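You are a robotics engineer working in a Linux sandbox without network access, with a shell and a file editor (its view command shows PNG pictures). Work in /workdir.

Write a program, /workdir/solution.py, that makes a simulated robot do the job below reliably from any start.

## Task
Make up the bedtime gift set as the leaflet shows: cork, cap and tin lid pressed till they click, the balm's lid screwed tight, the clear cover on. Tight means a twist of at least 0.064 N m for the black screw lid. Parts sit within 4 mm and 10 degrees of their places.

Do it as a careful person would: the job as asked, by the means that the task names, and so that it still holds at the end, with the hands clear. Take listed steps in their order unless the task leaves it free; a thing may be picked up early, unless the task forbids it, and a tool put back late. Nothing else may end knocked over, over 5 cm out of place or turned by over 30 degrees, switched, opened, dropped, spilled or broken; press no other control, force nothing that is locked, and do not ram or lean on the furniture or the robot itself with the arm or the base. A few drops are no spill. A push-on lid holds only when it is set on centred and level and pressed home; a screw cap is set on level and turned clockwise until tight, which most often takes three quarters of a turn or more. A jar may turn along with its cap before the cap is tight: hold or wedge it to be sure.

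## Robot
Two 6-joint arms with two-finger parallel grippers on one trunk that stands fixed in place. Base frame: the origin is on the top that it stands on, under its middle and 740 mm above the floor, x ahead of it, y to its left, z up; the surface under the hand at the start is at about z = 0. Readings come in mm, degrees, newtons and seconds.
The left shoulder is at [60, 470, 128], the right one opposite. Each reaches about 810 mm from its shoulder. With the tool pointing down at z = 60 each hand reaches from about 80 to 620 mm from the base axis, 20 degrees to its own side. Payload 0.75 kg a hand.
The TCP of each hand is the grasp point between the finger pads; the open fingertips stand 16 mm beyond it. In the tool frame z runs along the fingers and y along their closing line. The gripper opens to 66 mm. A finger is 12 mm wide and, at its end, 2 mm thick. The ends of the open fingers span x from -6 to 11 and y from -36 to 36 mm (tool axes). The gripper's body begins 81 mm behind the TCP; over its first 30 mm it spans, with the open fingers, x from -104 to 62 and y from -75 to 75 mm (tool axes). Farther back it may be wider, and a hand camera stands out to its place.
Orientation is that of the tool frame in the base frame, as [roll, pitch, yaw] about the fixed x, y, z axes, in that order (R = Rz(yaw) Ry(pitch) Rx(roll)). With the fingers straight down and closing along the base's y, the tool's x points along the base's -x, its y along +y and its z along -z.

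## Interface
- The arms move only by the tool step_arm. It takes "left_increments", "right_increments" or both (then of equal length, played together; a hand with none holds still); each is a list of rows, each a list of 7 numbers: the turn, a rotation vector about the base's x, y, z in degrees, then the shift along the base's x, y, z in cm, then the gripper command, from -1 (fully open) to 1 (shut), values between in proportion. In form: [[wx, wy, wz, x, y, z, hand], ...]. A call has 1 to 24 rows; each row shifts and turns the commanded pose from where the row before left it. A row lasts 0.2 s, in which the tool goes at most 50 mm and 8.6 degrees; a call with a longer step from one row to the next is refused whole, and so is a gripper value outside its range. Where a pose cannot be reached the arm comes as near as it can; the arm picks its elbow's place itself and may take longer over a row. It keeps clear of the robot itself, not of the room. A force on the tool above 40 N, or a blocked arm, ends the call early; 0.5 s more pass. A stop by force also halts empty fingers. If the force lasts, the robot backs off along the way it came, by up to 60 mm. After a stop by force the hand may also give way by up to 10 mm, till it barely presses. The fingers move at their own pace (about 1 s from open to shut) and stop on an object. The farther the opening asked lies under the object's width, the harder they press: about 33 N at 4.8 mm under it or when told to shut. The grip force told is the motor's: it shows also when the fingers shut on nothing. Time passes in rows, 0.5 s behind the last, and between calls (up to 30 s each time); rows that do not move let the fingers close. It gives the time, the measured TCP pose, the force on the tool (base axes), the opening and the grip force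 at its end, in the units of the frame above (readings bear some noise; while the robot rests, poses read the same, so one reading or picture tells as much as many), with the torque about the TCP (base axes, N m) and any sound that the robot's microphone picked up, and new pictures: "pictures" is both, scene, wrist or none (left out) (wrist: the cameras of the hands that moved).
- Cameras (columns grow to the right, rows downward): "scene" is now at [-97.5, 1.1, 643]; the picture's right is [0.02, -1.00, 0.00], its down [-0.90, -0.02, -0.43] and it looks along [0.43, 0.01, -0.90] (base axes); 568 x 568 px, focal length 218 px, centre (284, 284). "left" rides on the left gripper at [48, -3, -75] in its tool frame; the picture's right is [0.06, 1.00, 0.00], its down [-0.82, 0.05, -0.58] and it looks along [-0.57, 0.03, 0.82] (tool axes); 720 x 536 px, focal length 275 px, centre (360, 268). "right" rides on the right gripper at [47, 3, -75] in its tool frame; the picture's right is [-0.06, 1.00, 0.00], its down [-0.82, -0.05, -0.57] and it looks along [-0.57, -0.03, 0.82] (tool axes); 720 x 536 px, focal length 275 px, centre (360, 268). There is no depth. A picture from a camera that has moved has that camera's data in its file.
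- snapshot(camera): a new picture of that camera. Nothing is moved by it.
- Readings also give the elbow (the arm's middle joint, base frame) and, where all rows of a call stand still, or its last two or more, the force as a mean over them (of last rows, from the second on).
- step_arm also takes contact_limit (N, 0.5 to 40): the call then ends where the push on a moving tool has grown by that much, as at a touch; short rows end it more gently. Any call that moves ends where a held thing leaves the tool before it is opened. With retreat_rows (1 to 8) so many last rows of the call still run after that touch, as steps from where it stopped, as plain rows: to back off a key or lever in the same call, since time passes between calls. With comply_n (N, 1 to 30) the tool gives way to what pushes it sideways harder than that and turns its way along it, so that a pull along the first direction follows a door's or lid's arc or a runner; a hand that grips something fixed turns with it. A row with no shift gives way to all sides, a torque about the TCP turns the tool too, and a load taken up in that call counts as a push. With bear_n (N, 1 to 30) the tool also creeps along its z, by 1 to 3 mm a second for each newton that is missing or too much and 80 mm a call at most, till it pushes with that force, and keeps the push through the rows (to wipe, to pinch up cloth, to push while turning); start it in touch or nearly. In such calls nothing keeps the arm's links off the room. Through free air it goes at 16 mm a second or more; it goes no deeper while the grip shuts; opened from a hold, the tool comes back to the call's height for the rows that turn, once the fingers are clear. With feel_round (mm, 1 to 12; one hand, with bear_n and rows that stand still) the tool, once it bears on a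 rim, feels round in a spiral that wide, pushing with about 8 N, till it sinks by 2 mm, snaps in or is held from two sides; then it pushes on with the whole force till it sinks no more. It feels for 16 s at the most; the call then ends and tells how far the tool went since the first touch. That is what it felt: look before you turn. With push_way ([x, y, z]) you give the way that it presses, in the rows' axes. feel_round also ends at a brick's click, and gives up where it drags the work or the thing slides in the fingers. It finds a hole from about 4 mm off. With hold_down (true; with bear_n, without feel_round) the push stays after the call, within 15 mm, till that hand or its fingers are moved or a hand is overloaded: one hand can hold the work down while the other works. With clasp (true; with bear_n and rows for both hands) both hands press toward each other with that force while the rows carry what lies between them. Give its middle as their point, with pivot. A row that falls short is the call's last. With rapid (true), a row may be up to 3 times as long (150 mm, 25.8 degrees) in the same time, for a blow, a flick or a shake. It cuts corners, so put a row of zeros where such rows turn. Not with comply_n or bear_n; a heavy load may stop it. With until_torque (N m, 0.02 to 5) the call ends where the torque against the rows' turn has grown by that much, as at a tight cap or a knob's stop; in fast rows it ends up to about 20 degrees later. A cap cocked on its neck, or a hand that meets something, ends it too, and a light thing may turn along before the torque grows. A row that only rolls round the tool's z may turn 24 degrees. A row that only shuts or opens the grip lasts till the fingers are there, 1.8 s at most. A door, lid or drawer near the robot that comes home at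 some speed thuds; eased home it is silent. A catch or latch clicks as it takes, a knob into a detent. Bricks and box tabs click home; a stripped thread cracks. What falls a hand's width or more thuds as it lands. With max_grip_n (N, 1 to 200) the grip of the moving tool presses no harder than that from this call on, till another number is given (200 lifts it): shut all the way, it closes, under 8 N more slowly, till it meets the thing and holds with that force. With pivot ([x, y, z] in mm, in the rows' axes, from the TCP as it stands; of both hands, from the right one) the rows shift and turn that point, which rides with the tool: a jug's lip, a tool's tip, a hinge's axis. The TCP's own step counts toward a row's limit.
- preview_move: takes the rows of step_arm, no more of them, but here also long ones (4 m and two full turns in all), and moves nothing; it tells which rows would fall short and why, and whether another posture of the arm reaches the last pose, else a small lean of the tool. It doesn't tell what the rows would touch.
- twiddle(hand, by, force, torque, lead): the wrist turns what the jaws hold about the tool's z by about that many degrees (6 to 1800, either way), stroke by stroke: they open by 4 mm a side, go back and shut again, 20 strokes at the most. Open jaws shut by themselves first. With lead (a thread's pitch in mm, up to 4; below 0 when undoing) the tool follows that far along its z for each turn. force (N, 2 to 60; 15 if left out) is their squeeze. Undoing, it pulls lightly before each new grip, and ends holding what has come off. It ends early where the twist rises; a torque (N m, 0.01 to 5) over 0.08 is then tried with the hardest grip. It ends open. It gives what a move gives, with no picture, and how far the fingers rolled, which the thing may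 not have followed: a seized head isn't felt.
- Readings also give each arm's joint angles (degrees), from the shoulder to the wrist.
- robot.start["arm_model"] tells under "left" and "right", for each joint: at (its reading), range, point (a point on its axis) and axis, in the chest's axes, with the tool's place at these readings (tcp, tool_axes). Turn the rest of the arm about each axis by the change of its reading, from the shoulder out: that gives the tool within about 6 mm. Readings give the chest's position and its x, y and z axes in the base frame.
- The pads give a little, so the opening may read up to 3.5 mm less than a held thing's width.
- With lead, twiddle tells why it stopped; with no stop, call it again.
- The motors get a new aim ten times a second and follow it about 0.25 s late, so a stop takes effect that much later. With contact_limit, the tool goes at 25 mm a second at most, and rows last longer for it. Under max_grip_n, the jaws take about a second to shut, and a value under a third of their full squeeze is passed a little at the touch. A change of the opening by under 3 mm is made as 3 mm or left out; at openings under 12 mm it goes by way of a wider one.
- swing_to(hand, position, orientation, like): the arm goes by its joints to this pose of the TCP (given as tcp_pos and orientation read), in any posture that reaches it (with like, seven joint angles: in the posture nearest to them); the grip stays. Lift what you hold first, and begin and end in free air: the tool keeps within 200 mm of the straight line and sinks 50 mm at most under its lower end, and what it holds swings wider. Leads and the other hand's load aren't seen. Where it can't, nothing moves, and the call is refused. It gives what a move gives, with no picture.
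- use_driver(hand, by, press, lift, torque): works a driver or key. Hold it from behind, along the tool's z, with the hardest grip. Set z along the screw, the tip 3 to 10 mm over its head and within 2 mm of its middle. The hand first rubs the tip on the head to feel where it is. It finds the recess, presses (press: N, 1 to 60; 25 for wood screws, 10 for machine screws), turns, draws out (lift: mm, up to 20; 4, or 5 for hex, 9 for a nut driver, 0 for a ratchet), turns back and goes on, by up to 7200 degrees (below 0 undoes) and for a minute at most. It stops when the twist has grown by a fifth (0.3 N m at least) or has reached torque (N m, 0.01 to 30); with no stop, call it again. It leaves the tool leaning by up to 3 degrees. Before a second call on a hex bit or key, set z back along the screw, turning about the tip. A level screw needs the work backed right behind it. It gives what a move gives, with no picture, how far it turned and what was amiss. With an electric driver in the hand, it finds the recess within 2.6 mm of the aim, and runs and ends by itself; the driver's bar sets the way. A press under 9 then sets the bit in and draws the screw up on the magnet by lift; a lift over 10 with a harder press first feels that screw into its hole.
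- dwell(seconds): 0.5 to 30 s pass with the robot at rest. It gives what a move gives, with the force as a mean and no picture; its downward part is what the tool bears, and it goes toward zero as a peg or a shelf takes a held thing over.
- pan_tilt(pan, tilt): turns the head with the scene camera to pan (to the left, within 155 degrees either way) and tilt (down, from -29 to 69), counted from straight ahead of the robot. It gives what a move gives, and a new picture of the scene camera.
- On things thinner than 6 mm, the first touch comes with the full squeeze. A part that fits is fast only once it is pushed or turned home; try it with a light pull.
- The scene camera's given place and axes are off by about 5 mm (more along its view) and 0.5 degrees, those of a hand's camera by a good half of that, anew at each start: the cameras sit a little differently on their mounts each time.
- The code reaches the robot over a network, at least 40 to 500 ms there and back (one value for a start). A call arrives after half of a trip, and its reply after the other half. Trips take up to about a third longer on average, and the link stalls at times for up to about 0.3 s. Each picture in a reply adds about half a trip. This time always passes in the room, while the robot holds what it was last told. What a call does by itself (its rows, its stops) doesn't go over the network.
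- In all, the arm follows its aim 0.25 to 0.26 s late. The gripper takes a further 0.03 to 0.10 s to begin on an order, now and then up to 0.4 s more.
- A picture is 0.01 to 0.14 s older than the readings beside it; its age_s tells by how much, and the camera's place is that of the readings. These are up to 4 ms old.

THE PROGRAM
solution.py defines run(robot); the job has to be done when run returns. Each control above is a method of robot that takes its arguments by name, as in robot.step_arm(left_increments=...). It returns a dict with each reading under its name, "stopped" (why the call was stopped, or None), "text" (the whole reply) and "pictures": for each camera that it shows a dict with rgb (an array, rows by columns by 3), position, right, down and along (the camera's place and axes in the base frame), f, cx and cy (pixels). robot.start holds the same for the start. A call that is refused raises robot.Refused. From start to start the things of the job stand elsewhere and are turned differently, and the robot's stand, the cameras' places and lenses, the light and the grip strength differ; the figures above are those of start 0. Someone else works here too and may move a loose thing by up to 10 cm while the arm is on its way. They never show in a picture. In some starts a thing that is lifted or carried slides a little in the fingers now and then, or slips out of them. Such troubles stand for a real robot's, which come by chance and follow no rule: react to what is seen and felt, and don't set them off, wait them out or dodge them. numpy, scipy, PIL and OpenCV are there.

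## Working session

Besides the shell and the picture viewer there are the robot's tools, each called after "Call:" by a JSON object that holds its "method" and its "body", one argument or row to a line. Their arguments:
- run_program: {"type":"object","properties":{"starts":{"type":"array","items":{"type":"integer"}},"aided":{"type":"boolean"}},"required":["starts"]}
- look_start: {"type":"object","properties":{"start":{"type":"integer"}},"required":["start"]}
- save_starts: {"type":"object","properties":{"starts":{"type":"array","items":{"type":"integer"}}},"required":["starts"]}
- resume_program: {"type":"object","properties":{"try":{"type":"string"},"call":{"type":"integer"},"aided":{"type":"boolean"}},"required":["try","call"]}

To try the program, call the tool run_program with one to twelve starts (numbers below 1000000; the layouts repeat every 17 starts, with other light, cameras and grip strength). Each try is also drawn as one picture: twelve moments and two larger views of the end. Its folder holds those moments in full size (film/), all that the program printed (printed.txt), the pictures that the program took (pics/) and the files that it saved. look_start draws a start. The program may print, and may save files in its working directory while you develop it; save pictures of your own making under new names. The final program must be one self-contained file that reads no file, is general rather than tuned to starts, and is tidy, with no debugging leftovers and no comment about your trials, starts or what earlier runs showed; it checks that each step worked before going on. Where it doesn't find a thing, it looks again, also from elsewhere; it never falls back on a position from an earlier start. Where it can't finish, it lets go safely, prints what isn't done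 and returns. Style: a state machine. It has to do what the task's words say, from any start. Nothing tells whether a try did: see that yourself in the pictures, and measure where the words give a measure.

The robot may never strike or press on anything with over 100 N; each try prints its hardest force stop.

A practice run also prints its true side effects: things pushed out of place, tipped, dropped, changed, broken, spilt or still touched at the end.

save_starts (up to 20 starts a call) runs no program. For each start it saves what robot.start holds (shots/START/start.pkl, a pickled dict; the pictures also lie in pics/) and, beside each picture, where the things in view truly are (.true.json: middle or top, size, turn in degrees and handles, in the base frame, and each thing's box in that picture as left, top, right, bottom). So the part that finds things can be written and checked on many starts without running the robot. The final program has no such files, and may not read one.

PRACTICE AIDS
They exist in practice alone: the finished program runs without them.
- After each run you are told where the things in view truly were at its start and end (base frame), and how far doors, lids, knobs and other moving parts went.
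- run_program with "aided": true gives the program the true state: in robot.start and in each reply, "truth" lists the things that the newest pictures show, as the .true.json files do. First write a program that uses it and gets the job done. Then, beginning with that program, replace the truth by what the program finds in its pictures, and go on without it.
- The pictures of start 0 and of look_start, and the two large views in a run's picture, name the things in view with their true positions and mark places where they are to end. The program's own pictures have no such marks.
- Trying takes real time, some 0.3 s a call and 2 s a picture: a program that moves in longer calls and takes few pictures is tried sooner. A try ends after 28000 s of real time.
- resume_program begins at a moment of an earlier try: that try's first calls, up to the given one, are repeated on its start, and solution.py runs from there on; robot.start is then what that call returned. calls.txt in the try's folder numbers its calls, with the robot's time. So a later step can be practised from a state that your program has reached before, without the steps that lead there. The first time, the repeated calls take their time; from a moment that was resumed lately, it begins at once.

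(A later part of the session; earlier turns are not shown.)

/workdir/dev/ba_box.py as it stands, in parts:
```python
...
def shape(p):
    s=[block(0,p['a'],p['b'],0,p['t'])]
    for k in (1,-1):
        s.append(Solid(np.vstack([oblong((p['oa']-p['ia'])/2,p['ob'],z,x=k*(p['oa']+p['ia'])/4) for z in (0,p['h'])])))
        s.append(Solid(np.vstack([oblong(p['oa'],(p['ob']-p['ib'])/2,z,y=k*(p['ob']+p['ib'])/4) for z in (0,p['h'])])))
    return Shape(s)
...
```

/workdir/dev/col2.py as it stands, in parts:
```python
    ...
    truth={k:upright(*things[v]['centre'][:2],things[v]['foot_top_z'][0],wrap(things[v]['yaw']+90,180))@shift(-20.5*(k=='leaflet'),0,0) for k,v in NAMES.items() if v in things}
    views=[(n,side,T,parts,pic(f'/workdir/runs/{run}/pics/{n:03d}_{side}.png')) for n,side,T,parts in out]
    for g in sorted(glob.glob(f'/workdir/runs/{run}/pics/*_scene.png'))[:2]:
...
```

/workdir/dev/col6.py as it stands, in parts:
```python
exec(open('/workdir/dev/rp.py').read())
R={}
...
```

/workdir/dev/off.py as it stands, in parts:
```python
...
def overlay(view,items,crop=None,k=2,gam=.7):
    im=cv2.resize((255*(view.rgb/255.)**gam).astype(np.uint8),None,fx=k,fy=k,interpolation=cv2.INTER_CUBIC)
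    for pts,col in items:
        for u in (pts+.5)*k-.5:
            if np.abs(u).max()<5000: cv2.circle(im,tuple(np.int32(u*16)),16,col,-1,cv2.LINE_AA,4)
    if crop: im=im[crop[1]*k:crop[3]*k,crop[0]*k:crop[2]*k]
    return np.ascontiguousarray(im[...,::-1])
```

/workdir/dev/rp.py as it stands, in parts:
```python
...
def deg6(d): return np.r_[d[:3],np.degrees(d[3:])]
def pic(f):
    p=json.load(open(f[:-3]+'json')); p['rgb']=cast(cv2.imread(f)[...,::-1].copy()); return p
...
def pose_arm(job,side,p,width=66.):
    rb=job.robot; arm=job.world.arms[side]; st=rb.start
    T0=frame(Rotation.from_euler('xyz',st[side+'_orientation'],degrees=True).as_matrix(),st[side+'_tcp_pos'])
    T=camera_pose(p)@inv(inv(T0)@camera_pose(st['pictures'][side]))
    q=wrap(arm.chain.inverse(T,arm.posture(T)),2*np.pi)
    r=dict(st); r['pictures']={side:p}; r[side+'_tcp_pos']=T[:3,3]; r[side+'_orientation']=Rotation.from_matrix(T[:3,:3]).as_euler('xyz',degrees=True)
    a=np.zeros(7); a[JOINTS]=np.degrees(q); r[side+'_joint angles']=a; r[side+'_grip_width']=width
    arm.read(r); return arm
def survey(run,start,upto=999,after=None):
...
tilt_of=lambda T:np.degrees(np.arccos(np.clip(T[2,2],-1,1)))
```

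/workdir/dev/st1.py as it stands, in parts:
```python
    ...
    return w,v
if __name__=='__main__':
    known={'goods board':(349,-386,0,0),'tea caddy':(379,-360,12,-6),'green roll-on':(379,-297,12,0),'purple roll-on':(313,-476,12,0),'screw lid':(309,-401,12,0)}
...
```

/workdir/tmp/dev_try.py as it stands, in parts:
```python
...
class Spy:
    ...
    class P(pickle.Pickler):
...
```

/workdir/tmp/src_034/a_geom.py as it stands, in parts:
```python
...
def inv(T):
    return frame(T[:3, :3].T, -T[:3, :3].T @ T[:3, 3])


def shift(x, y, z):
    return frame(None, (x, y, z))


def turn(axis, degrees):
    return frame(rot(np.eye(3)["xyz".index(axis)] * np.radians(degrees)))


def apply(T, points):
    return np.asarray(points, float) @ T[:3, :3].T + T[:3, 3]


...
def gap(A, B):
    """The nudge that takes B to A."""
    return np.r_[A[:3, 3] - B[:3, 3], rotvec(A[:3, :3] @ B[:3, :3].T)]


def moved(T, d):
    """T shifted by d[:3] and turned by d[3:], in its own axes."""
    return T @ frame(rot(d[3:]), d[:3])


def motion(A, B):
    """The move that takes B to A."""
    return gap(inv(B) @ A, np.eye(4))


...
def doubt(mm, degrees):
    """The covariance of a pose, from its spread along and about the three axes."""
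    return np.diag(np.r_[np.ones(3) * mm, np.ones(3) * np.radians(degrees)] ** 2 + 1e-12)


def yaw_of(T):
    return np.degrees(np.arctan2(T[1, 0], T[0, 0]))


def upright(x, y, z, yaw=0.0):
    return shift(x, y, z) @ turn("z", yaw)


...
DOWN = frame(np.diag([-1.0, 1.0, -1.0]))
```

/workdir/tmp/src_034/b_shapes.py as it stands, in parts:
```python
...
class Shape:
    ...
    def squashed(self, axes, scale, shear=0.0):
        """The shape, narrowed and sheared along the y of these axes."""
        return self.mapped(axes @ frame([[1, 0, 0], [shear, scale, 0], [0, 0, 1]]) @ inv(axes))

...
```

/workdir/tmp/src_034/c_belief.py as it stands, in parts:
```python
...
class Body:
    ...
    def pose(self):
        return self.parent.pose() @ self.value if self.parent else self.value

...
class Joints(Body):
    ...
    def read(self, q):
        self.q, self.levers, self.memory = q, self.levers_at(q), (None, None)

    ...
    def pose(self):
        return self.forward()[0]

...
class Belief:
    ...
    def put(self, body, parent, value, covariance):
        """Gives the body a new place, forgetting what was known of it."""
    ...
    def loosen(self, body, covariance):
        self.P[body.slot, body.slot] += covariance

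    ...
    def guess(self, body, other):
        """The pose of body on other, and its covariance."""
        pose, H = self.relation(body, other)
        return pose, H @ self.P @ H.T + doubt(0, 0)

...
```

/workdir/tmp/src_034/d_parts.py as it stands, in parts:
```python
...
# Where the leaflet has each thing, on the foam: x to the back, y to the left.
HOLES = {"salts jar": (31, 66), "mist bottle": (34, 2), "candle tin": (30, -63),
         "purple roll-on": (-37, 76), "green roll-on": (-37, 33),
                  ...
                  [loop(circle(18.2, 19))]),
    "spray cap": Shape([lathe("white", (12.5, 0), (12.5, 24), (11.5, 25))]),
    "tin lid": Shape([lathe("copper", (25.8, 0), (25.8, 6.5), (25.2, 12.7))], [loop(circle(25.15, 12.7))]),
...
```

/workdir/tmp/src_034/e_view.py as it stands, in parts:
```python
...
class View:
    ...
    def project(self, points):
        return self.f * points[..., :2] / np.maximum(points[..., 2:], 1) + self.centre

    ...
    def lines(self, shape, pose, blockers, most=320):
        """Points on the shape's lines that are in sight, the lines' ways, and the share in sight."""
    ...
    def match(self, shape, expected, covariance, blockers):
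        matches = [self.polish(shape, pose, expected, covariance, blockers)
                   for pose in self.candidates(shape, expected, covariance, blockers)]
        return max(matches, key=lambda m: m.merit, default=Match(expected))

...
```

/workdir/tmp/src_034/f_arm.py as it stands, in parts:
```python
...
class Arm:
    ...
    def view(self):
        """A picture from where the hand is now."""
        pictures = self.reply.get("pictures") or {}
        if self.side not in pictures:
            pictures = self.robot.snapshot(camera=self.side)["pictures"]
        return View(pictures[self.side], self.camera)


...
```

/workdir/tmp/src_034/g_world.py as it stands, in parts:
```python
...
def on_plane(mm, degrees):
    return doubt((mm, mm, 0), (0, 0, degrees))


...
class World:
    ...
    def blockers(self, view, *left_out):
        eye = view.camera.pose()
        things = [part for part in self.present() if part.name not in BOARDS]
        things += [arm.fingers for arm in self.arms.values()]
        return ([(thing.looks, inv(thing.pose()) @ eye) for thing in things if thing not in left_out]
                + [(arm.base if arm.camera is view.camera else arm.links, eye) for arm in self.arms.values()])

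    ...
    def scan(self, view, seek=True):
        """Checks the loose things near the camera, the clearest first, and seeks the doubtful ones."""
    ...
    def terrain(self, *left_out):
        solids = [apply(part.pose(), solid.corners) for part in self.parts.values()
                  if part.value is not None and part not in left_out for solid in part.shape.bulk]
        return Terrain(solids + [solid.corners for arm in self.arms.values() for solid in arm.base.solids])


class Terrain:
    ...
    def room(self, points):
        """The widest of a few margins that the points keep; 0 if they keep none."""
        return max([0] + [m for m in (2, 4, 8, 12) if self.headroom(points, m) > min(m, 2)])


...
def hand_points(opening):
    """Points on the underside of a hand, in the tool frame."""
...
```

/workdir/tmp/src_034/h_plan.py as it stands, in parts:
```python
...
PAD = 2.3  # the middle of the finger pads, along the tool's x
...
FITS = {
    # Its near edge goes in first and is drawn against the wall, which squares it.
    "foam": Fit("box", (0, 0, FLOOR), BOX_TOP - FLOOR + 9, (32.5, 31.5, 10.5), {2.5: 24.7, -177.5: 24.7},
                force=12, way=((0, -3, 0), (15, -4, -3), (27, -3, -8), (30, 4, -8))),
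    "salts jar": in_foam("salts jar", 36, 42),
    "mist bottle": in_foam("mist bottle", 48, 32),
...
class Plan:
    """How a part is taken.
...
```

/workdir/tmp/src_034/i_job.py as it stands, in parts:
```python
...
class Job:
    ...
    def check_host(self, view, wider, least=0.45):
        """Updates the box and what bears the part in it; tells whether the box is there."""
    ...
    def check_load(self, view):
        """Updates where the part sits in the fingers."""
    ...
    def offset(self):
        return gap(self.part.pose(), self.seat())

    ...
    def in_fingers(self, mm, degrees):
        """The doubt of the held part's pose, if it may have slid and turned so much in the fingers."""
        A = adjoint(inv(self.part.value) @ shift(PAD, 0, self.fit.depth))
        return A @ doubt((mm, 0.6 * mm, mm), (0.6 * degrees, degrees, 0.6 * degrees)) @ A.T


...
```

View /workdir/tmp/m137b.png

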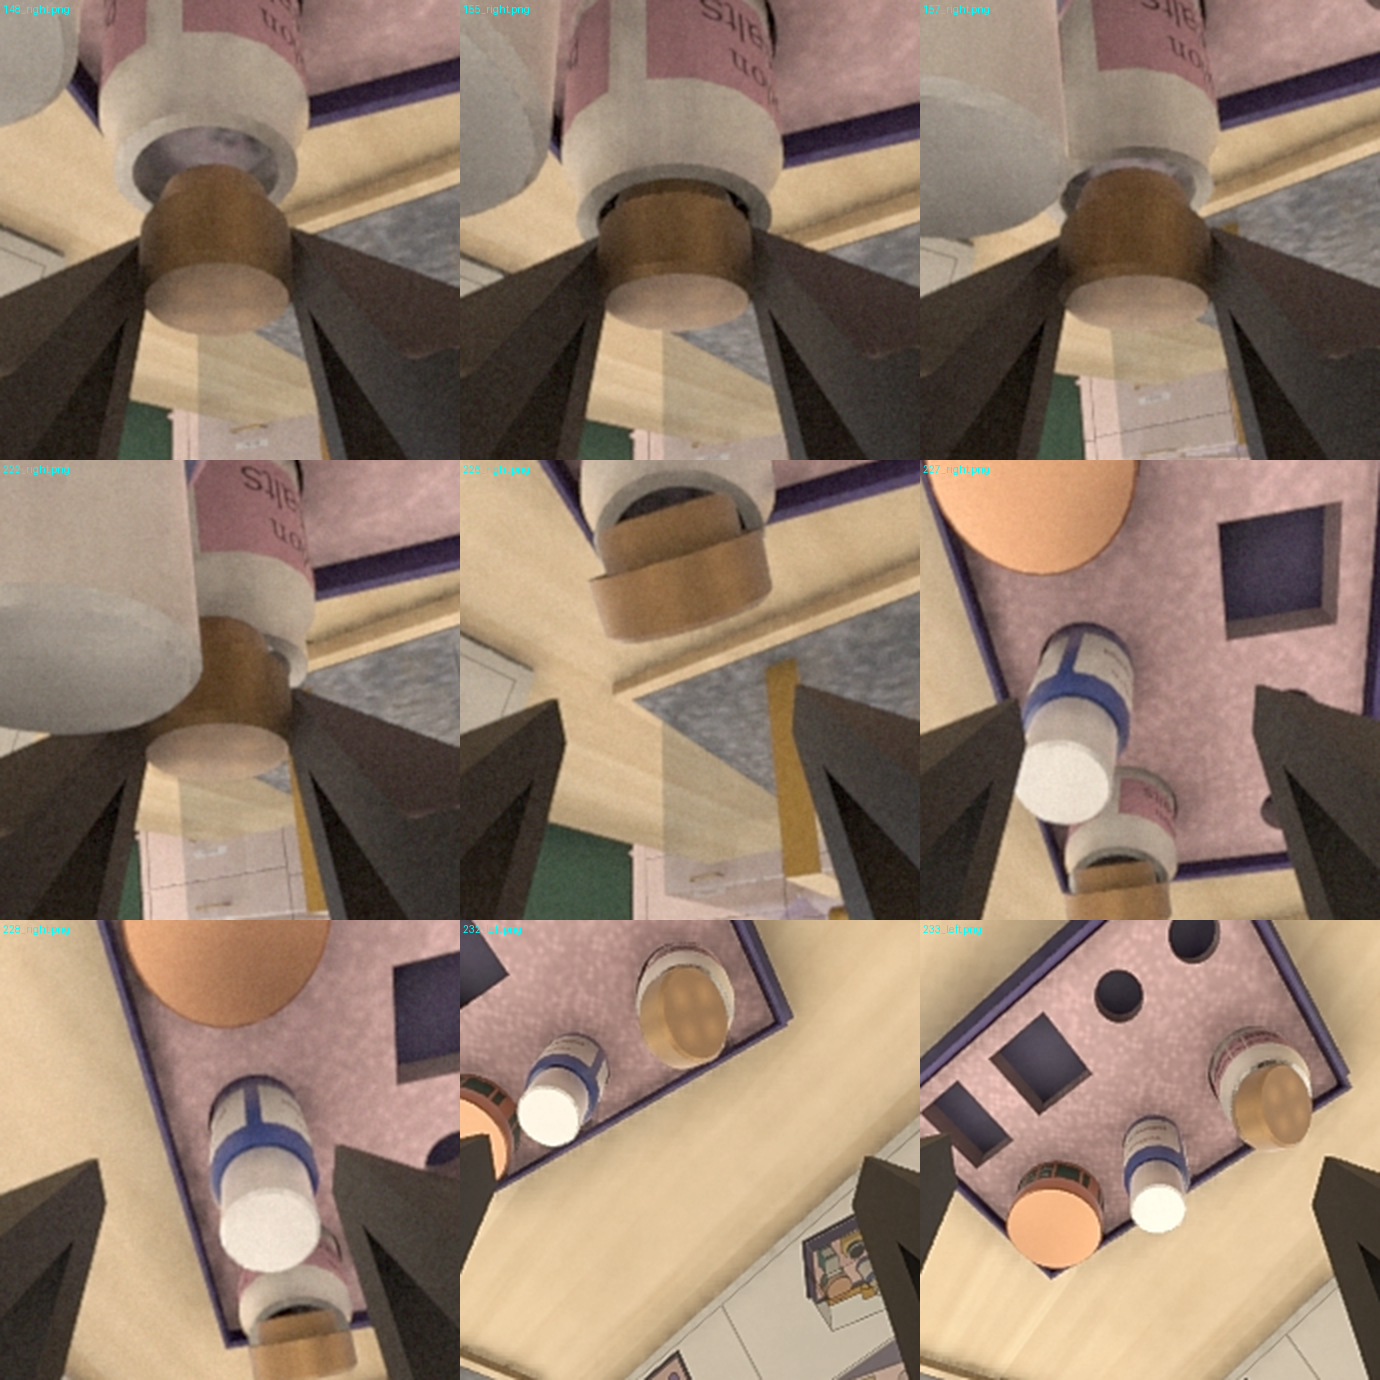

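```bash
cd /workdir && cat > dev/c137.py <<'E'
exec(open('/workdir/dev/rp.py').read())
R='/workdir/runs/034_start137/pics/'
def build():
    job=survey('034_start137',137,upto=10); w=job.world; P=w.parts
    w.belief.put(P['box'],None,upright(296,36,0,-21),doubt((3,3,.3),(.1,.1,2))); P['box'].trust=1
    for n in list(FITS)[:6]:
        f=FITS[n]; w.belief.put(P[n],P[f.host],f.place,doubt((.6,.6,.8),(1,1,1.5*bool(P[n].shape.period)))); P[n].trust=1
    for n in ('cover',): w.belief.put(P[n],None,upright(405,324,12,-6),doubt(2,1)); P[n].trust=1
    job.part=P['cork']; job.fit=FITS['cork']
    return job
def get(job,n,width=66.,side='right'):
    arm=pose_arm(job,side,pic(R+f'{n:03d}_{side}.png'),width); return arm,arm.view()
def width_of(job,n):
    best=[]
    for wd in list(range(24,36))+list(range(40,54,1)):
        arm,v=get(job,n,wd); m=job.world.match(v,arm.fingers); best.append((m.merit,wd))
    return max(best)[1]
if __name__=='__main__':
    job=build(); w=job.world; P=w.parts; cork=P['cork']
    def tf(world,view,part,m,extra,good,least):
        if part.name in('cork','salts jar'): print(f'     {part.name} {good} s{m.support:.2f} v{m.seen:.2f}','wide' if np.any(extra) else '',deg6(motion(m.pose,world.belief.guess(part,view.camera)[0])))
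    trace_fit=tf
    for n in (124,126,135):
        arm,v=get(job,n,width_of(job,n)); job.check_host(v,on_plane(5,2.5))
    job.arm=arm
    for n in (137,138,139):
        arm,v=get(job,n,52); w.scan(v,seek=False)
    wd=width_of(job,142); print('width',wd)
    h=inv(cork.pose())@arm.pose(); print('hold',deg6(gap(h@DOWN,np.eye(4))),tilt_of(h@DOWN))
    yaw=yaw_of(h@DOWN); hold=upright(0,0,14,yaw)@turn('y',-round(tilt_of(h@DOWN)/7)*7)@DOWN@shift(-PAD,0,-12.5)
    job.plan=Plan(arm,cork,hold,(0,0,14),35)
    w.belief.put(cork,arm.hand,inv(hold),doubt(0,0)); w.belief.loosen(cork,job.in_fingers(.9,.4)); job.gripping=lambda:True
    ims=[]
    for n in (142,144,146,148,155,157,161,163,165,173,175,176,180,182,183,186,188,191,192,195,197,198,202,204,205,209,211,213,216,218,219,222):
        arm,v=get(job,n,wd); job.check_load(v)
        if n>142: job.check_host(v,on_plane(2,1))
        print(n,'offset',deg6(job.offset())[:5],'in hand',deg6(motion(cork.value@shift(0,0,14),inv(hold)@shift(0,0,14))),'room',w.terrain(cork).room(apply(arm.pose(),hand_points(wd))))
        if n in (148,155,157,161,173,195,219,222):
            its=[(v.project(apply(T,v.lines(p.looks,T,w.blockers(v,p))[0])),c) for p,c in ((cork,(0,255,0)),(P['salts jar'],(255,0,0)),(P['spray cap'],(0,0,255))) for T in [inv(v.camera.pose())@p.pose()]]
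            ims.append(overlay(v,its,(270,110,440,290),2))
    cv2.imwrite('/workdir/tmp/o137.png',np.vstack([np.hstack(ims[:4]),np.hstack(ims[4:])]))
E
time python3 dev/c137.py 2>&1 | cut -c1-150 | awk 'NR<60 || /offset/'
```

```text
     salts jar True s0.91 v0.31  [ 0.64  0.1   0.66  0.12 -0.42 -0.02]
     salts jar True s0.83 v0.49  [ 0.36 -0.01 -0.05 -0.25 -0.07 -0.01]
     salts jar True s0.87 v0.64  [ 0.02 -0.11 -0.13 -0.13  0.13 -0.01]
     cork True s0.84 v1.00  [ 0.66  0.08  1.41  0.02 -0.2   0.04]
     cork False s0.67 v1.00  [-0.2  -0.2   0.53 -0.39 -0.06  0.05]
     cork True s0.67 v1.00  [-0.4   0.03  0.33 -0.36 -0.07  0.06]
     cork False s0.69 v1.00  [-0.17  0.28  0.37 -0.5  -0.01  0.03]
     cork True s0.69 v1.00  [-0.17  0.28  0.37 -0.5  -0.01  0.03]
width 27
hold [ -0.38   5.31  50.1  -27.55 -27.16 -86.89] 34.932687785257826
     cork True s0.63 v0.95  [-0.07  0.54  1.25 -0.62 -0.03  0.01]
142 offset [-110.11 -537.03  -25.14   -0.11    0.58] in hand [-0.07  0.56  1.06 -0.56 -0.03  0.01] room 12
     cork True s0.56 v0.89  [ 0.1   0.06  0.04 -0.07  0.01  0.02]
     salts jar True s0.82 v0.75  [-0.03  0.53 -0.22 -0.06  0.13  0.02]
144 offset [-6.94  1.65 37.97  0.17  1.58] in hand [-0.02  0.7   1.11 -0.64 -0.03  0.03] room 12
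     cork True s0.52 v0.94  [-0.07  0.12 -0.01 -0.05 -0.02  0.  ]
     salts jar True s0.67 v0.50  [-0.11  0.16 -0.11  0.03  0.18  0.02]
146 offset [ 1.58 -1.47 12.87  0.34  1.19] in hand [-0.06  0.79  1.11 -0.67 -0.04  0.03] room 12
     cork True s0.56 v0.97  [-0.04  0.18  0.05 -0.02 -0.02  0.01]
     salts jar True s0.70 v0.52  [-0.03 -0.07 -0.07 -0.06  0.06  0.  ]
148 offset [-0.78  1.38 14.19 -0.14  0.63] in hand [-0.08  0.94  1.16 -0.68 -0.05  0.04] room 12
     cork True s0.80 v0.62 wide [ -1.03 -11.24  -4.18   5.25   2.65  -0.06]
     salts jar True s0.60 v0.46  [ 0.35 -0.9   0.09 -0.03  0.06 -0.05]
155 offset [ 8.32  9.67 -2.02  0.61 10.87] in hand [ -0.45 -11.63  -2.95   4.57   2.6   -0.03] room 0
     cork True s0.51 v0.83  [ 0.07 -0.21  0.09  0.13  0.05 -0.09]
     salts jar True s0.56 v0.40  [-0.22 -0.61 -0.07  0.07  0.06 -0.02]
157 offset [  1.54   2.58  11.68   2.06   0.16] in hand [ -0.38 -11.83  -2.84   4.67   2.65  -0.1 ] room 12
     cork True s0.65 v0.69  [ 0.02  0.03  0.18  0.02 -0.09 -0.28]
     salts jar True s0.46 v0.29  [-0.08  0.06 -0.01  0.    0.05  0.  ]
161 offset [ 2.26  2.65  4.8   1.88  0.55] in hand [ -0.37 -11.79  -2.68   4.68   2.58  -0.38] room 4
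     cork True s0.59 v0.65  [-0.02 -0.06 -0.    0.05 -0.01 -0.22]
     salts jar False s0.44 v0.26  [-0.01 -0.07 -0.02 -0.01  0.01 -0.  ]
163 offset [ 1.1   0.93  6.28  1.43  0.25] in hand [ -0.39 -11.82  -2.69   4.7    2.57  -0.62] room 8
     cork True s0.57 v0.75  [-0.01 -0.1   0.01 -0.   -0.02  0.06]
     salts jar True s0.45 v0.29  [ 0.02 -0.06  0.01  0.    0.04 -0.  ]
165 offset [ 2.01  0.93  8.71  1.56 -0.09] in hand [ -0.4  -11.91  -2.69   4.7    2.55  -0.57] room 12
     cork True s0.62 v0.68  [ 0.04  0.22  0.11 -0.    0.01  0.1 ]
     salts jar False s0.40 v0.27  [ 0.01 -0.41 -0.02 -0.01  0.06 -0.02]
173 offset [ 3.34  3.73  4.8   0.76 -0.02] in hand [ -0.37 -11.71  -2.58   4.7    2.55  -0.46] room 8
     cork True s0.66 v0.71  [-0.02  0.01 -0.01  0.01  0.07  0.04]
     salts jar False s0.37 v0.27  [-0.04  0.22 -0.   -0.04  0.07  0.01]
175 offset [-0.99  2.8   7.43  1.43  0.21] in hand [ -0.38 -11.68  -2.58   4.71   2.61  -0.42] room 8
     cork True s0.53 v0.79  [ 0.02  0.07  0.01  0.04  0.01 -0.11]
     salts jar False s0.43 v0.29  [ 0.02 -0.37 -0.    0.03  0.04 -0.01]
176 offset [ 1.71  2.24  8.84  1.09 -0.17] in hand [ -0.37 -11.61  -2.56   4.74   2.62  -0.54] room 12
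     cork True s0.67 v0.68  [-0.   -0.04  0.01  0.02  0.06  0.15]
     salts jar True s0.48 v0.27  [ 0.03 -0.16  0.02 -0.    0.08 -0.  ]
180 offset [ 4.42  4.12  4.82  1.23 -0.07] in hand [ -0.36 -11.63  -2.56   4.75   2.67  -0.39] room 8
     cork True s0.50 v0.81  [ 0.02  0.02  0.    0.05  0.02  0.01]
     salts jar True s0.51 v0.31  [ 0.07  0.05  0.09  0.01  0.05 -0.01]
182 offset [ 3.47  1.47 11.03  1.36 -0.41] in hand [ -0.35 -11.6   -2.55   4.79   2.68  -0.38] room 12
     cork True s0.52 v0.84  [-0.   -0.1  -0.06  0.07 -0.02 -0.11]
     salts jar True s0.50 v0.33  [-0.    0.04  0.05  0.01  0.01  0.  ]
183 offset [ 1.4   2.97 11.46  1.26 -0.45] in hand [ -0.35 -11.67  -2.61   4.84   2.67  -0.49] room 12
     cork True s0.65 v0.66  [-0.04 -0.23 -0.04  0.04 -0.01 -0.05]
     salts jar False s0.41 v0.26  [-0.12  0.24  0.02  0.    0.    0.02]
186 offset [ 1.28  4.6   4.58  0.92 -0.15] in hand [ -0.38 -11.85  -2.66   4.86   2.66  -0.54] room 8
     cork False s0.36 v0.88 wide [ 2.36  8.4  -8.17 22.78 -6.72  0.34]
     salts jar True s0.83 v0.68  [ 0.07  0.54  0.3   0.07 -0.02  0.02]
188 offset [ 0.57  3.8  35.9   1.77 -0.  ] in hand [ -0.4  -11.85  -2.65   4.86   2.66  -0.54] room 12
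191 offset [ 0.1   1.71  8.29  1.75 -0.12] in hand [ -0.4  -11.85  -2.65   4.86   2.66  -0.54] room 8
192 offset [ 1.83  2.47  9.79  1.43 -0.7 ] in hand [ -0.4  -11.85  -2.65   4.86   2.66  -0.54] room 12
195 offset [ 4.13  3.62  4.3  -3.47  1.89] in hand [ -0.33 -10.94  -4.94   5.07   6.49  -2.88] room 8
197 offset [ 2.64  0.18 10.45 -4.09  2.08] in hand [ -0.39 -12.03  -5.38   4.69   6.84  -1.01] room 12
198 offset [ 2.82  1.78 11.88 -4.1   1.24] in hand [ -0.37 -12.09  -5.42   4.69   6.77  -0.98] room 12
202 offset [ 3.07  2.96  3.94 -4.59  2.02] in hand [ -0.37 -12.06  -5.41   4.69   6.79  -0.83] room 12
204 offset [ 1.87  0.52  7.93 -3.88  1.87] in hand [ -0.4  -12.16  -5.45   4.67   6.82  -0.87] room 12
205 offset [ 3.65  2.54 10.2  -4.34  0.88] in hand [ -0.4  -12.05  -5.41   4.7    6.81  -0.84] room 12
209 offset [ 2.82  3.31  3.96 -4.85  1.84] in hand [ -0.38 -12.13  -5.44   4.71   6.78  -0.98] room 12
211 offset [ 1.09  1.24  8.51 -3.71  1.57] in hand [ -0.39 -12.16  -5.43   4.7    6.79  -0.77] room 12
213 offset [ 2.72  2.62 10.03 -4.41  1.02] in hand [ -0.39 -12.24  -5.47   4.71   6.78  -0.66] room 12
216 offset [ 4.26  3.15  4.04 -5.22  1.79] in hand [ -0.38 -12.27  -5.48   4.7    6.8   -0.7 ] room 12
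218 offset [ 1.62  1.84  8.56 -3.92  1.31] in hand [ -0.39 -12.18  -5.44   4.72   6.8   -0.73] room 12
219 offset [ 3.05  1.78  9.41 -4.18  1.07] in hand [ -0.41 -12.23  -5.45   4.71   6.81  -0.64] room 12
222 offset [ 4.83  2.14  4.02 -4.82  1.56] in hand [ -0.39 -12.3   -5.48   4.73   6.8   -0.68] room 12
real	1m42.853s
user	2m3.331s
sys	0m1.017s
```

View /workdir/tmp/o137.png

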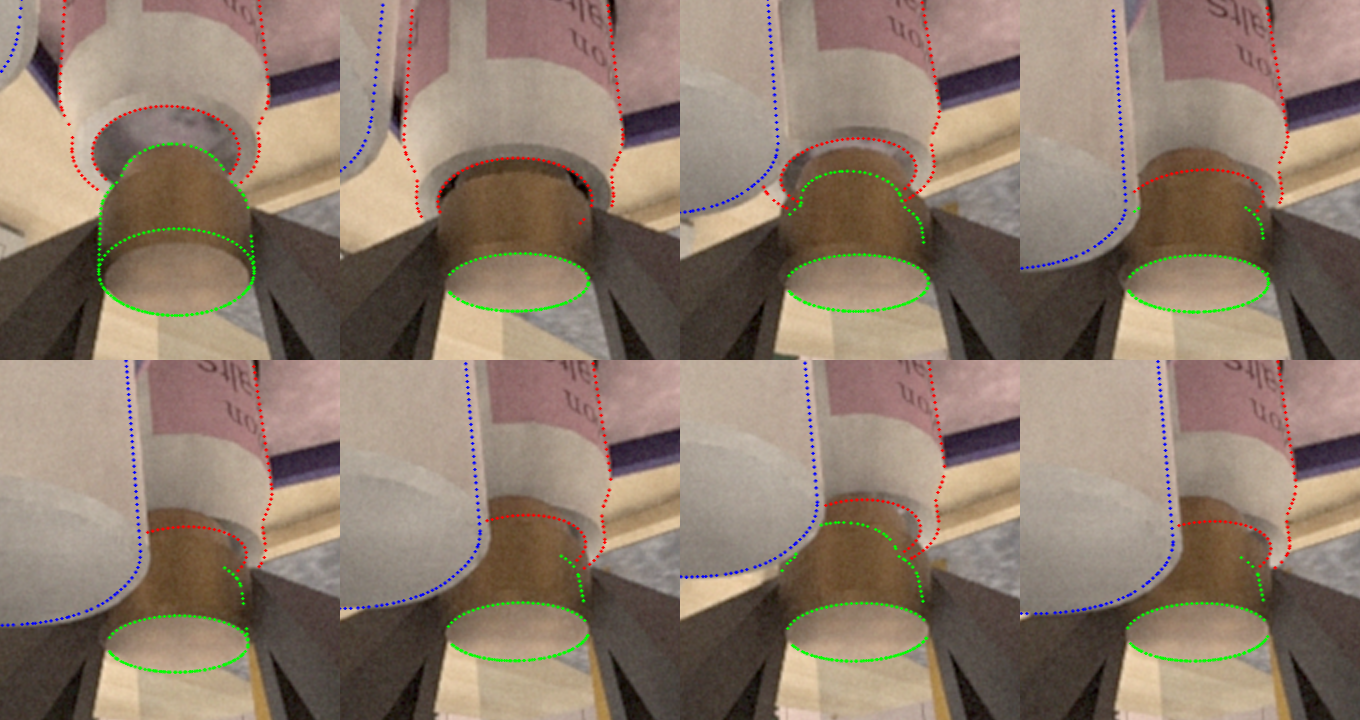

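```bash
cd /workdir; for r in 017 025 033; do ls -d runs/${r}_start* | head -0; done; grep -h "wide" runs/033_start*/log.txt | awk '{print $4,$5}' | sort | uniq -c | sort -rn | head -30; echo; for f in runs/033_start*/log.txt; do awk -v f=$f '/STATE/{st=$4} /wide/ && st ~ /grasp|carry|insert/ && !/fit box/ {print substr(f,10,8), st, $0}' $f; done | cut -c1-170 | head -70
```

```text
      7 tea caddy
      4 candle tin
      3 purple roll-on
      3 cover ok
      2 mist bottle
      1 tin lid
      1 salts jar
      1 foam ok
      1 balm jar

start500 carry  32   130    fit salts jar ok s0.80 v1.00 u2 wide [-0.07 -0.05 -4.72 -0.07 -0.02 -0.  ]
start500 carry  45   163    fit mist bottle ok s0.53 v0.92 u28 wide [ -1.2   -0.57 -18.08   0.61  -0.23   0.01]
start500 insert  77   236    fit tin lid ok s0.81 v1.00 u0 wide [-0.34 -0.04  0.24 -0.16  2.06 -0.33]
start500 insert 263   638    fit cover ok s0.76 v0.37 u1 wide [ 0.76  0.68 -4.16  0.03 -0.4   0.25]
start511 insert 169   503    fit tea caddy ok s0.63 v0.86 u1 wide [ 0.15  0.01 -2.81 -0.02  0.02  0.01]
start514 carry 149   436    fit balm jar ok s0.55 v0.87 u2 wide [-0.69  0.13 -3.95  0.01  0.15 -0.01]
start536 carry  66   216    fit candle tin ok s0.66 v0.97 u3 wide [ 0.02 -0.04 -5.42 -0.07  0.    0.01]
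start536 grasp 267   720    fit purple roll-on ok s0.67 v0.93 u0 wide [ 1.48 -0.78  1.6  -0.33 -1.83  2.78]
start539 insert 263   645    fit purple roll-on ok s0.67 v0.74 u0 wide [-0.2   2.24  1.34  3.78 -0.52 -0.29]
start542 carry 161   444    fit tea caddy ok s0.67 v1.00 u4 wide [-0.23  0.07 -1.92 -0.14  0.2   0.05]
start542 carry 269   688    fit cover ok s0.69 v0.37 u2 wide [-0.26  0.24 -5.13  0.23  0.11 -0.2 ]
start549 carry  48   158    fit mist bottle ok s0.55 v0.98 u4 wide [-0.16  0.01 -5.6   0.08  0.11  0.01]
start549 carry 262   633    fit cover ok s0.74 v0.37 u1 wide [-0.48 -0.89 -2.67 -0.25  0.26  0.42]
start558 insert 263   694    fit purple roll-on ok s0.65 v0.75 u0 wide [ 0.51  2.69 -2.07  0.98  0.13 -3.73]
```

```bash
cd /workdir && for f in runs/033_start*/log.txt; do echo "== $f $(grep -h 'plan .* cork' $f | sed 's/.*lean/lean/')"; awk '/STATE/{st=$4; p=$5} p=="cork" && st ~ /grasp|carry|insert/ && (/squash/ || /fit cork/ || /closed/ || / seen /)' $f | awk '/squash/{sub(/.*squash/,"");printf "%s", $0; next} /fit cork/{printf " %s %s;", $7,$8; next} {sub(/^ *[0-9]+ +[0-9]+/,""); printf "\n%s\n",$0}' | tr -s ' ' | cut -c1-260; done | grep -v '^$' | head -70
```

```text
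== runs/033_start500/log.txt lean 0.03 spin 45.00 stretch 0.92
 v1.00 u0; v1.00 u1;
 closed 27.70 of 35 force 7.20
 [ 0.78 0. ] guess 0.76 v0.90 u0; [ 0.77 0.01] guess 0.76 v0.91 u4; [ 0.77 0.01] guess 0.76 v0.92 u1; [ 0.77 0. ] guess 0.76 v0.80 u0;
 seen [-0.12 -0.16 -1.1 -1.02 0.64 -0.03] entry 7.30 ([270.0, 15.0, 74.0], 152.0, 1, [63.0, 85.0])
== runs/033_start509/log.txt lean 7.04 spin 45.00 stretch 0.90
 v1.00 u1; v1.00 u1;
 closed 28.40 of 35 force 8.60
 [ 0.76 0. ] guess 0.75 v0.78 u1; [ 0.76 0. ] guess 0.75 v0.80 u0; [ 0.76 0. ] guess 0.75 v0.81 u0; [ 0.76 0. ] guess 0.75 v0.63 u0;
 seen [ 0.29 0.06 0.01 -1.05 0.58 -0.09] entry 7.30 ([316.0, 9.0, 75.0], 156.0, 1, [65.0, 86.0])
== runs/033_start511/log.txt lean 27.97 spin 0.00 stretch 0.92
 v1.00 u1; v1.00 u3;
 closed 29.00 of 35 force 7.00
 [ 0.76 0.03] guess 0.76 v0.83 u7; [ 0.76 0.02] guess 0.76 v0.82 u0; [ 0.76 0.03] guess 0.76 v0.82 u0; [ 0.76 0.02] guess 0.76 v0.84 u1; [ 0.76 0.02] guess 0.76 v0.74 u0;
 seen [ 0.24 -0.06 1.02 -0.77 0.26 -0.01] entry 7.30 ([353.0, 89.0, 75.0], 70.0, 2, [64.0, 85.0])
== runs/033_start514/log.txt lean 28.02 spin 150.00 stretch 0.91
 v1.00 u2; v1.00 u7;
 closed 27.70 of 35 force 8.30
 [ 0.77 -0.03] guess 0.77 v0.84 u2; [ 0.78 -0.02] guess 0.77 v0.81 u0; [ 0.78 -0.03] guess 0.77 v0.71 u0; [ 0.78 -0.03] guess 0.77 v0.80 u2; [ 0.78 -0.02] guess 0.77 v0.70 u0;
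 seen [ 0.24 1.01 1.32 -0.34 0.36 -0.07] entry 7.30 ([351.0, 90.0, 75.0], -128.0, 2, [64.0, 86.0])
== runs/033_start515/log.txt lean 0.04 spin 45.00 stretch 0.92
 v1.00 u1; v1.00 u2;
 closed 26.80 of 35 force 8.10
 [ 0.76 0. ] guess 0.75 v0.81 u2; [ 0.75 0.01] guess 0.75 v0.83 u5; [ 0.76 0. ] guess 0.75 v0.83 u4; [ 0.76 0. ] guess 0.75 v0.80 u2; [ 0.76 0. ] guess 0.75 v0.63 u0;
 seen [ 0.36 -0.1 -1.31 -0.54 0.44 0.15] entry 7.30 ([292.0, 7.0, 74.0], 151.0, 1, [63.0, 84.0])
== runs/033_start530/log.txt lean 0.09 spin 30.00 stretch 0.93
 v1.00 u0; v1.00 u2;
 closed 28.90 of 35 force 6.70
 [ 0.77 -0.02] guess 0.76 v0.80 u1; [ 0.77 -0.02] guess 0.76 v0.79 u4; [ 0.77 -0.02] guess 0.76 v0.79 u1; [ 0.77 -0.02] guess 0.76 v0.79 u0; [ 0.77 -0.02] guess 0.76 v0.62 u0;
 seen [-0.16 -0.17 0.15 -0.77 0.52 -0.15] entry 7.30 ([300.0, 4.0, 75.0], 138.0, 1, [64.0, 85.0])
== runs/033_start536/log.txt lean 0.05 spin 60.00 stretch 0.92
 v1.00 u1; v1.00 u1;
 closed 29.70 of 35 force 7.90
 [ 0.8 -0.03] guess 0.79 v0.90 u2; [ 0.8 -0.03] guess 0.79 v0.89 u6; [ 0.8 -0.03] guess 0.79 v0.89 u1; [ 0.8 -0.03] guess 0.79 v0.87 u2; [ 0.81 -0.03] guess 0.79 v0.66 u1;
 seen [-0.11 0.54 -1.54 -0.59 0.14 0.41] entry 7.30 ([289.0, 7.0, 74.0], 143.0, 0, [64.0, 84.0])
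== runs/033_start539/log.txt lean 20.99 spin -135.00 stretch 0.90
 v1.00 u3; v1.00 u3;
 closed 28.30 of 35 force 7.50
 [ 0.8 0.01] guess 0.79 v0.88 u3; [ 0.79 0. ] guess 0.79 v0.93 u1; [ 0.79 0. ] guess 0.79 v0.92 u0; [ 0.8 0. ] guess 0.79 v0.88 u1;
 seen [-0.46 -0.09 -0.49 -1.05 0.62 -0.12] entry 7.30 ([348.0, 46.0, 74.0], -53.0, 1, [63.0, 85.0])
== runs/033_start542/log.txt lean 0.03 spin 75.00 stretch 0.87
 v1.00 u1; v1.00 u1;
 closed 27.20 of 35 force 8.60
 [ 0.76 0. ] guess 0.75 v0.76 u0; [ 0.75 0. ] guess 0.75 v0.82 u4; [ 0.76 0. ] guess 0.75 v0.80 u2; [ 0.76 0. ] guess 0.75 v0.80 u0; [ 0.76 0. ] guess 0.75 v0.62 u1;
 seen [ 0.67 0.69 -0.18 -0.83 0.43 0.01] entry 7.30 ([296.0, -26.0, 75.0], 147.0, 1, [64.0, 85.0])
== runs/033_start549/log.txt lean 0.04 spin 45.00 stretch 0.92
 v1.00 u0; v1.00 u0;
 closed 29.20 of 35 force 7.30
 [ 0.78 -0.01] guess 0.77 v0.85 u1; [ 0.78 0. ] guess 0.77 v0.86 u7; [ 0.78 0. ] guess 0.77 v0.85 u1; [ 0.78 0. ] guess 0.77 v0.84 u1; [ 0.78 0. ] guess 0.77 v0.83 u1;
 seen [-0.1 -0.16 1.15 -0.79 0.43 -0.11] entry 7.30 ([291.0, 6.0, 76.0], 153.0, 0, [66.0, 87.0])
== runs/033_start551/log.txt lean 0.07 spin 45.00 stretch 0.92
 v1.00 u1; v1.00 u3;
 closed 28.30 of 35 force 8.90
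 [ 0.78 0. ] guess 0.78 v0.86 u2; [ 0.78 0. ] guess 0.78 v0.88 u4; [ 0.78 0. ] guess 0.78 v0.86 u3; [ 0.79 0. ] guess 0.78 v0.84 u2; [ 0.78 0. ] guess 0.78 v0.67 u0;
 seen [-0.21 0.56 -0.69 -1.07 0.25 -0.31] entry 7.30 ([270.0, 18.0, 74.0], 151.0, 0, [63.0, 84.0])
== runs/033_start558/log.txt lean 0.06 spin 45.00 stretch 0.87
 v1.00 u4; v1.00 u0;
 closed 29.00 of 35 force 7.50
 [ 0.78 -0.03] guess 0.77 v0.87 u1; [ 0.78 -0.02] guess 0.77 v0.87 u3; [ 0.78 -0.02] guess 0.77 v0.86 u1; [ 0.78 -0.03] guess 0.77 v0.73 u0;
 seen [-0.13 -0.33 -0.74 -1.29 0.73 -0.17] entry 7.30 ([284.0, -23.0, 74.0], 137.0, 1, [63.0, 84.0])
```

```bash
cd /workdir && for f in runs/033_start*/log.txt; do awk '/STATE/{st=$4; p=$5} p=="foam" && /squash/{sub(/.*squash/,"");printf "%s", $0} END{print ""}' $f | tr -s ' ' | sed 's/guess//g' | cut -c1-150; done; cat > dev/c137b.py <<'E'
exec(open('/workdir/dev/c137.py').read().split("if __name__")[0])
job=build(); w=job.world; P=w.parts; cork=P['cork']
for n in (124,126,135):
    arm,v=get(job,n,width_of(job,n)); job.check_host(v,on_plane(5,2.5))
job.arm=arm
for n in (137,138,139):
    arm,v=get(job,n,52); w.scan(v,seek=False)
h=inv(cork.pose())@arm.pose()
yaw=yaw_of(h@DOWN); hold=upright(0,0,14,yaw)@turn('y',-35)@DOWN@shift(-PAD,0,-12.5)
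print('hold vs plan',deg6(motion(h,hold)))
job.plan=Plan(arm,cork,hold,(0,0,14),35)
w.belief.put(cork,arm.hand,inv(hold),doubt(0,0)); w.belief.loosen(cork,job.in_fingers(.9,.4)); job.gripping=lambda:True
for n in (142,144,148,155,157,186):
    arm,v=get(job,n,27)
    if n>142: job.check_host(v,on_plane(2,1))
    for sc in (.74,.77,.8,.83):
        out=[]
        for sh in (-.1,-.05,0,.05,.1):
            cork.looks=cork.shape.squashed(shift(0,0,14)@turn('z',yaw_of(hold)),sc,sh)
            m=w.match(v,cork,job.in_fingers(1.5,8)+doubt((0,0,3),0))
            inh=inv(arm.pose())@v.camera.pose()@m.pose
            out.append((m.merit,sh,m.seen,deg6(motion(inh@shift(0,0,14)@turn('z',yaw),inv(hold)@shift(0,0,14)@turn('z',yaw)))))
        b=max(out,key=lambda o:o[0]); print(n,sc,'%.2f sh %.2f v%.2f'%b[:3],b[3])
E
python3 dev/c137b.py
```

```text
 [ 0.85 0.06]  0.85 [ 0.69 -0.02]  0.69 [ 0.64 -0.02]  0.64 [ 0.65 0.08]  0.64
 [ 0.87 0.05]  0.87 [ 0.64 -0.05]  0.64 [ 0.59 -0.04]  0.57 [ 0.58 -0.03]  0.57 [ 0.58 0.06]  0.55
 [ 0.87 0.05]  0.85 [ 0.63 0.01]  0.63 [ 0.59 0.03]  0.57 [ 0.59 0.04]  0.57 [ 0.59 0.12]  0.57
 [ 0.87 0.03]  0.87 [ 0.66 -0.04]  0.64 [ 0.59 -0.03]  0.58 [ 0.58 -0.02]  0.58 [ 0.59 0.07]  0.58
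 [ 0.88 0.04]  0.87 [ 0.65 -0.03]  0.63 [ 0.59 -0.02]  0.58 [ 0.6 0.02]  0.59
 [ 0.89 0.03]  0.89 [ 0.71 0.05]  0.68 [ 0.61 -0.02]  0.61 [ 0.61 -0.02]  0.59 [ 0.69 0.01]  0.68
 [ 0.84 0.06]  0.85 [ 0.62 -0.04]  0.62 [ 0.58 -0.03]  0.57 [ 0.58 0.07]  0.57
 [ 0.89 0.03]  0.88 [ 0.65 -0.03]  0.64 [ 0.58 -0.02]  0.57 [ 0.57 -0.01]  0.57 [ 0.63 -0.21]  0.65
 [ 0.9 0.05]  0.91 [ 0.7 0.02]  0.70 [ 0.61 0.05]  0.61 [ 0.6 0.04]  0.59 [ 0.61 0.11]  0.59
 [ 0.88 0.05]  0.87 [ 0.64 -0.01]  0.64 [ 0.6 0. ]  0.59 [ 0.59 0.1 ]  0.57
 [ 0.86 0.1 ]  0.87 [ 0.68 0.03]  0.68 [ 0.6 0. ]  0.60 [ 0.58 0. ]  0.60 [ 0.61 0.04]  0.59
 [ 0.88 0.04]  0.86 [ 0.63 -0.01]  0.61 [ 0.59 0. ]  0.56 [ 0.57 0. ]  0.56 [ 0.57 0.03]  0.57
hold vs plan [ 0.22  0.17 -0.32  0.1   0.21 -0.  ]
142 0.74 0.67 sh -0.10 v0.93 [ 3.65 -0.22  0.39  4.03  1.58  0.93]
142 0.77 0.67 sh 0.10 v0.82 [ 7.3  -0.42 -1.2  -1.65  0.95 -7.53]
142 0.8 0.61 sh 0.05 v0.77 [ 2.    0.18 -0.77 -1.86 -4.86 -6.5 ]
142 0.83 0.58 sh 0.05 v0.75 [ 3.21  0.27 -1.69 -2.62 -6.66 -6.27]
144 0.74 0.59 sh 0.00 v0.93 [ 4.19 -0.27  0.15  0.82  1.5  -1.92]
144 0.77 0.55 sh 0.10 v0.80 [ 7.   -0.35 -1.05 -1.5   0.97 -7.34]
144 0.8 0.49 sh -0.05 v0.82 [-0.11 -1.33  0.62  6.58 -2.19  0.9 ]
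144 0.83 0.46 sh 0.00 v0.79 [ 2.1  -1.52 -1.07  7.23 -5.42 -5.06]
148 0.74 0.62 sh 0.05 v0.92 [ 4.39 -0.27  0.06 -0.75  1.52 -3.21]
148 0.77 0.59 sh -0.10 v0.84 [ 6.95 -0.36 -1.06  3.21  0.83  4.27]
148 0.8 0.52 sh -0.10 v0.78 [ 4.65  0.45 -0.03  3.29  1.45  3.99]
148 0.83 0.47 sh 0.05 v0.79 [ 4.51  1.24  0.17  0.2   1.31 -2.71]
155 0.74 0.68 sh 0.00 v0.69 [ 4.02 -0.24  0.48  0.69  6.18 -2.1 ]
155 0.77 0.69 sh 0.10 v0.65 [ 6.6  -0.25 -0.63 -1.27  5.84 -8.32]
155 0.8 0.65 sh 0.00 v0.57 [10.17 -0.41 -2.19  0.68  5.15 -1.44]
155 0.83 0.51 sh -0.05 v0.58 [ 5.93  0.48 -0.33  1.64  6.02  3.74]
157 0.74 0.41 sh 0.10 v0.99 [-4.41  0.26  4.   -1.09  9.27 -9.18]
157 0.77 0.42 sh -0.10 v0.88 [-0.5  -0.43  0.49  1.69 13.53  4.2 ]
157 0.8 0.41 sh 0.10 v0.79 [-2.05 -0.77  1.18 -3.46 13.72  0.69]
157 0.83 0.42 sh 0.10 v0.78 [-1.68 -1.2   1.03 -2.93 13.65 -3.85]
186 0.74 0.45 sh -0.10 v0.88 [ 1.91  0.03  1.77  3.66  7.1   1.  ]
186 0.77 0.44 sh 0.00 v0.81 [-1.2  -0.47  1.24 -3.23 12.63 -0.96]
186 0.8 0.44 sh -0.10 v0.78 [-3.72 -1.39  3.51  2.15  9.91  2.23]
186 0.83 0.42 sh 0.00 v0.76 [-1.51 -1.51  1.27 -1.32 13.46  0.  ]
```

```bash
cd /workdir && for s in 511 514 539 500; do awk '/STATE/{st=$4; p=$5} p=="cork" && st ~ /grasp|carry|insert|inspect/ && /fit cork/{printf "%s:%s ", $1,$6} END{print ""}' runs/033_start$s/log.txt; done; cat >> dev/c137b.py <<'E'
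E
cat > dev/c137c.py <<'E'
exec(open('/workdir/dev/c137b.py').read().split("for n in (142,144")[0])
ims=[]
for n,sc,d in ((139,1,None),(142,.77,(0,0,0,0,0,0)),(142,.74,(3.65,-.2,.4,0,1.5,0)),(157,.77,(0,0,0,0,6,0))):
    arm,v=get(job,n,27 if n>139 else 52)
    cork.looks=cork.shape.squashed(shift(0,0,14)@turn('z',yaw_of(hold)),sc,0)
    d=np.array(d or (0,)*6,float); d[3:]=np.radians(d[3:]); A=shift(0,0,14)@turn('z',yaw)
    T=inv(v.camera.pose())@arm.pose()@moved(inv(hold)@A,d)@inv(A)
    ims.append(overlay(v,[(v.project(apply(T,v.lines(cork.looks,T,w.blockers(v,cork))[0]))[::3],(0,255,0))],(305,160,415,280),3,.55))
cv2.imwrite('/workdir/tmp/o137.png',np.hstack(ims))
E
python3 dev/c137c.py
```

```text
117:s0.77 118:s0.68 120:s0.74 121:s0.66 123:s0.60 124:s0.64 129:s0.57 131:s0.83 138:s0.84 
120:s0.75 121:s0.69 123:s0.66 125:s0.52 127:s0.48 129:s0.50 132:s0.48 134:s0.69 143:s0.72 
120:s0.94 121:s0.91 123:s0.77 125:s0.77 127:s0.76 130:s0.71 133:s0.78 140:s0.78 
116:s0.92 117:s0.86 119:s0.75 120:s0.79 122:s0.82 124:s0.82 126:s0.78 135:s0.77 
hold vs plan [ 0.22  0.17 -0.32  0.1   0.21 -0.  ]
```

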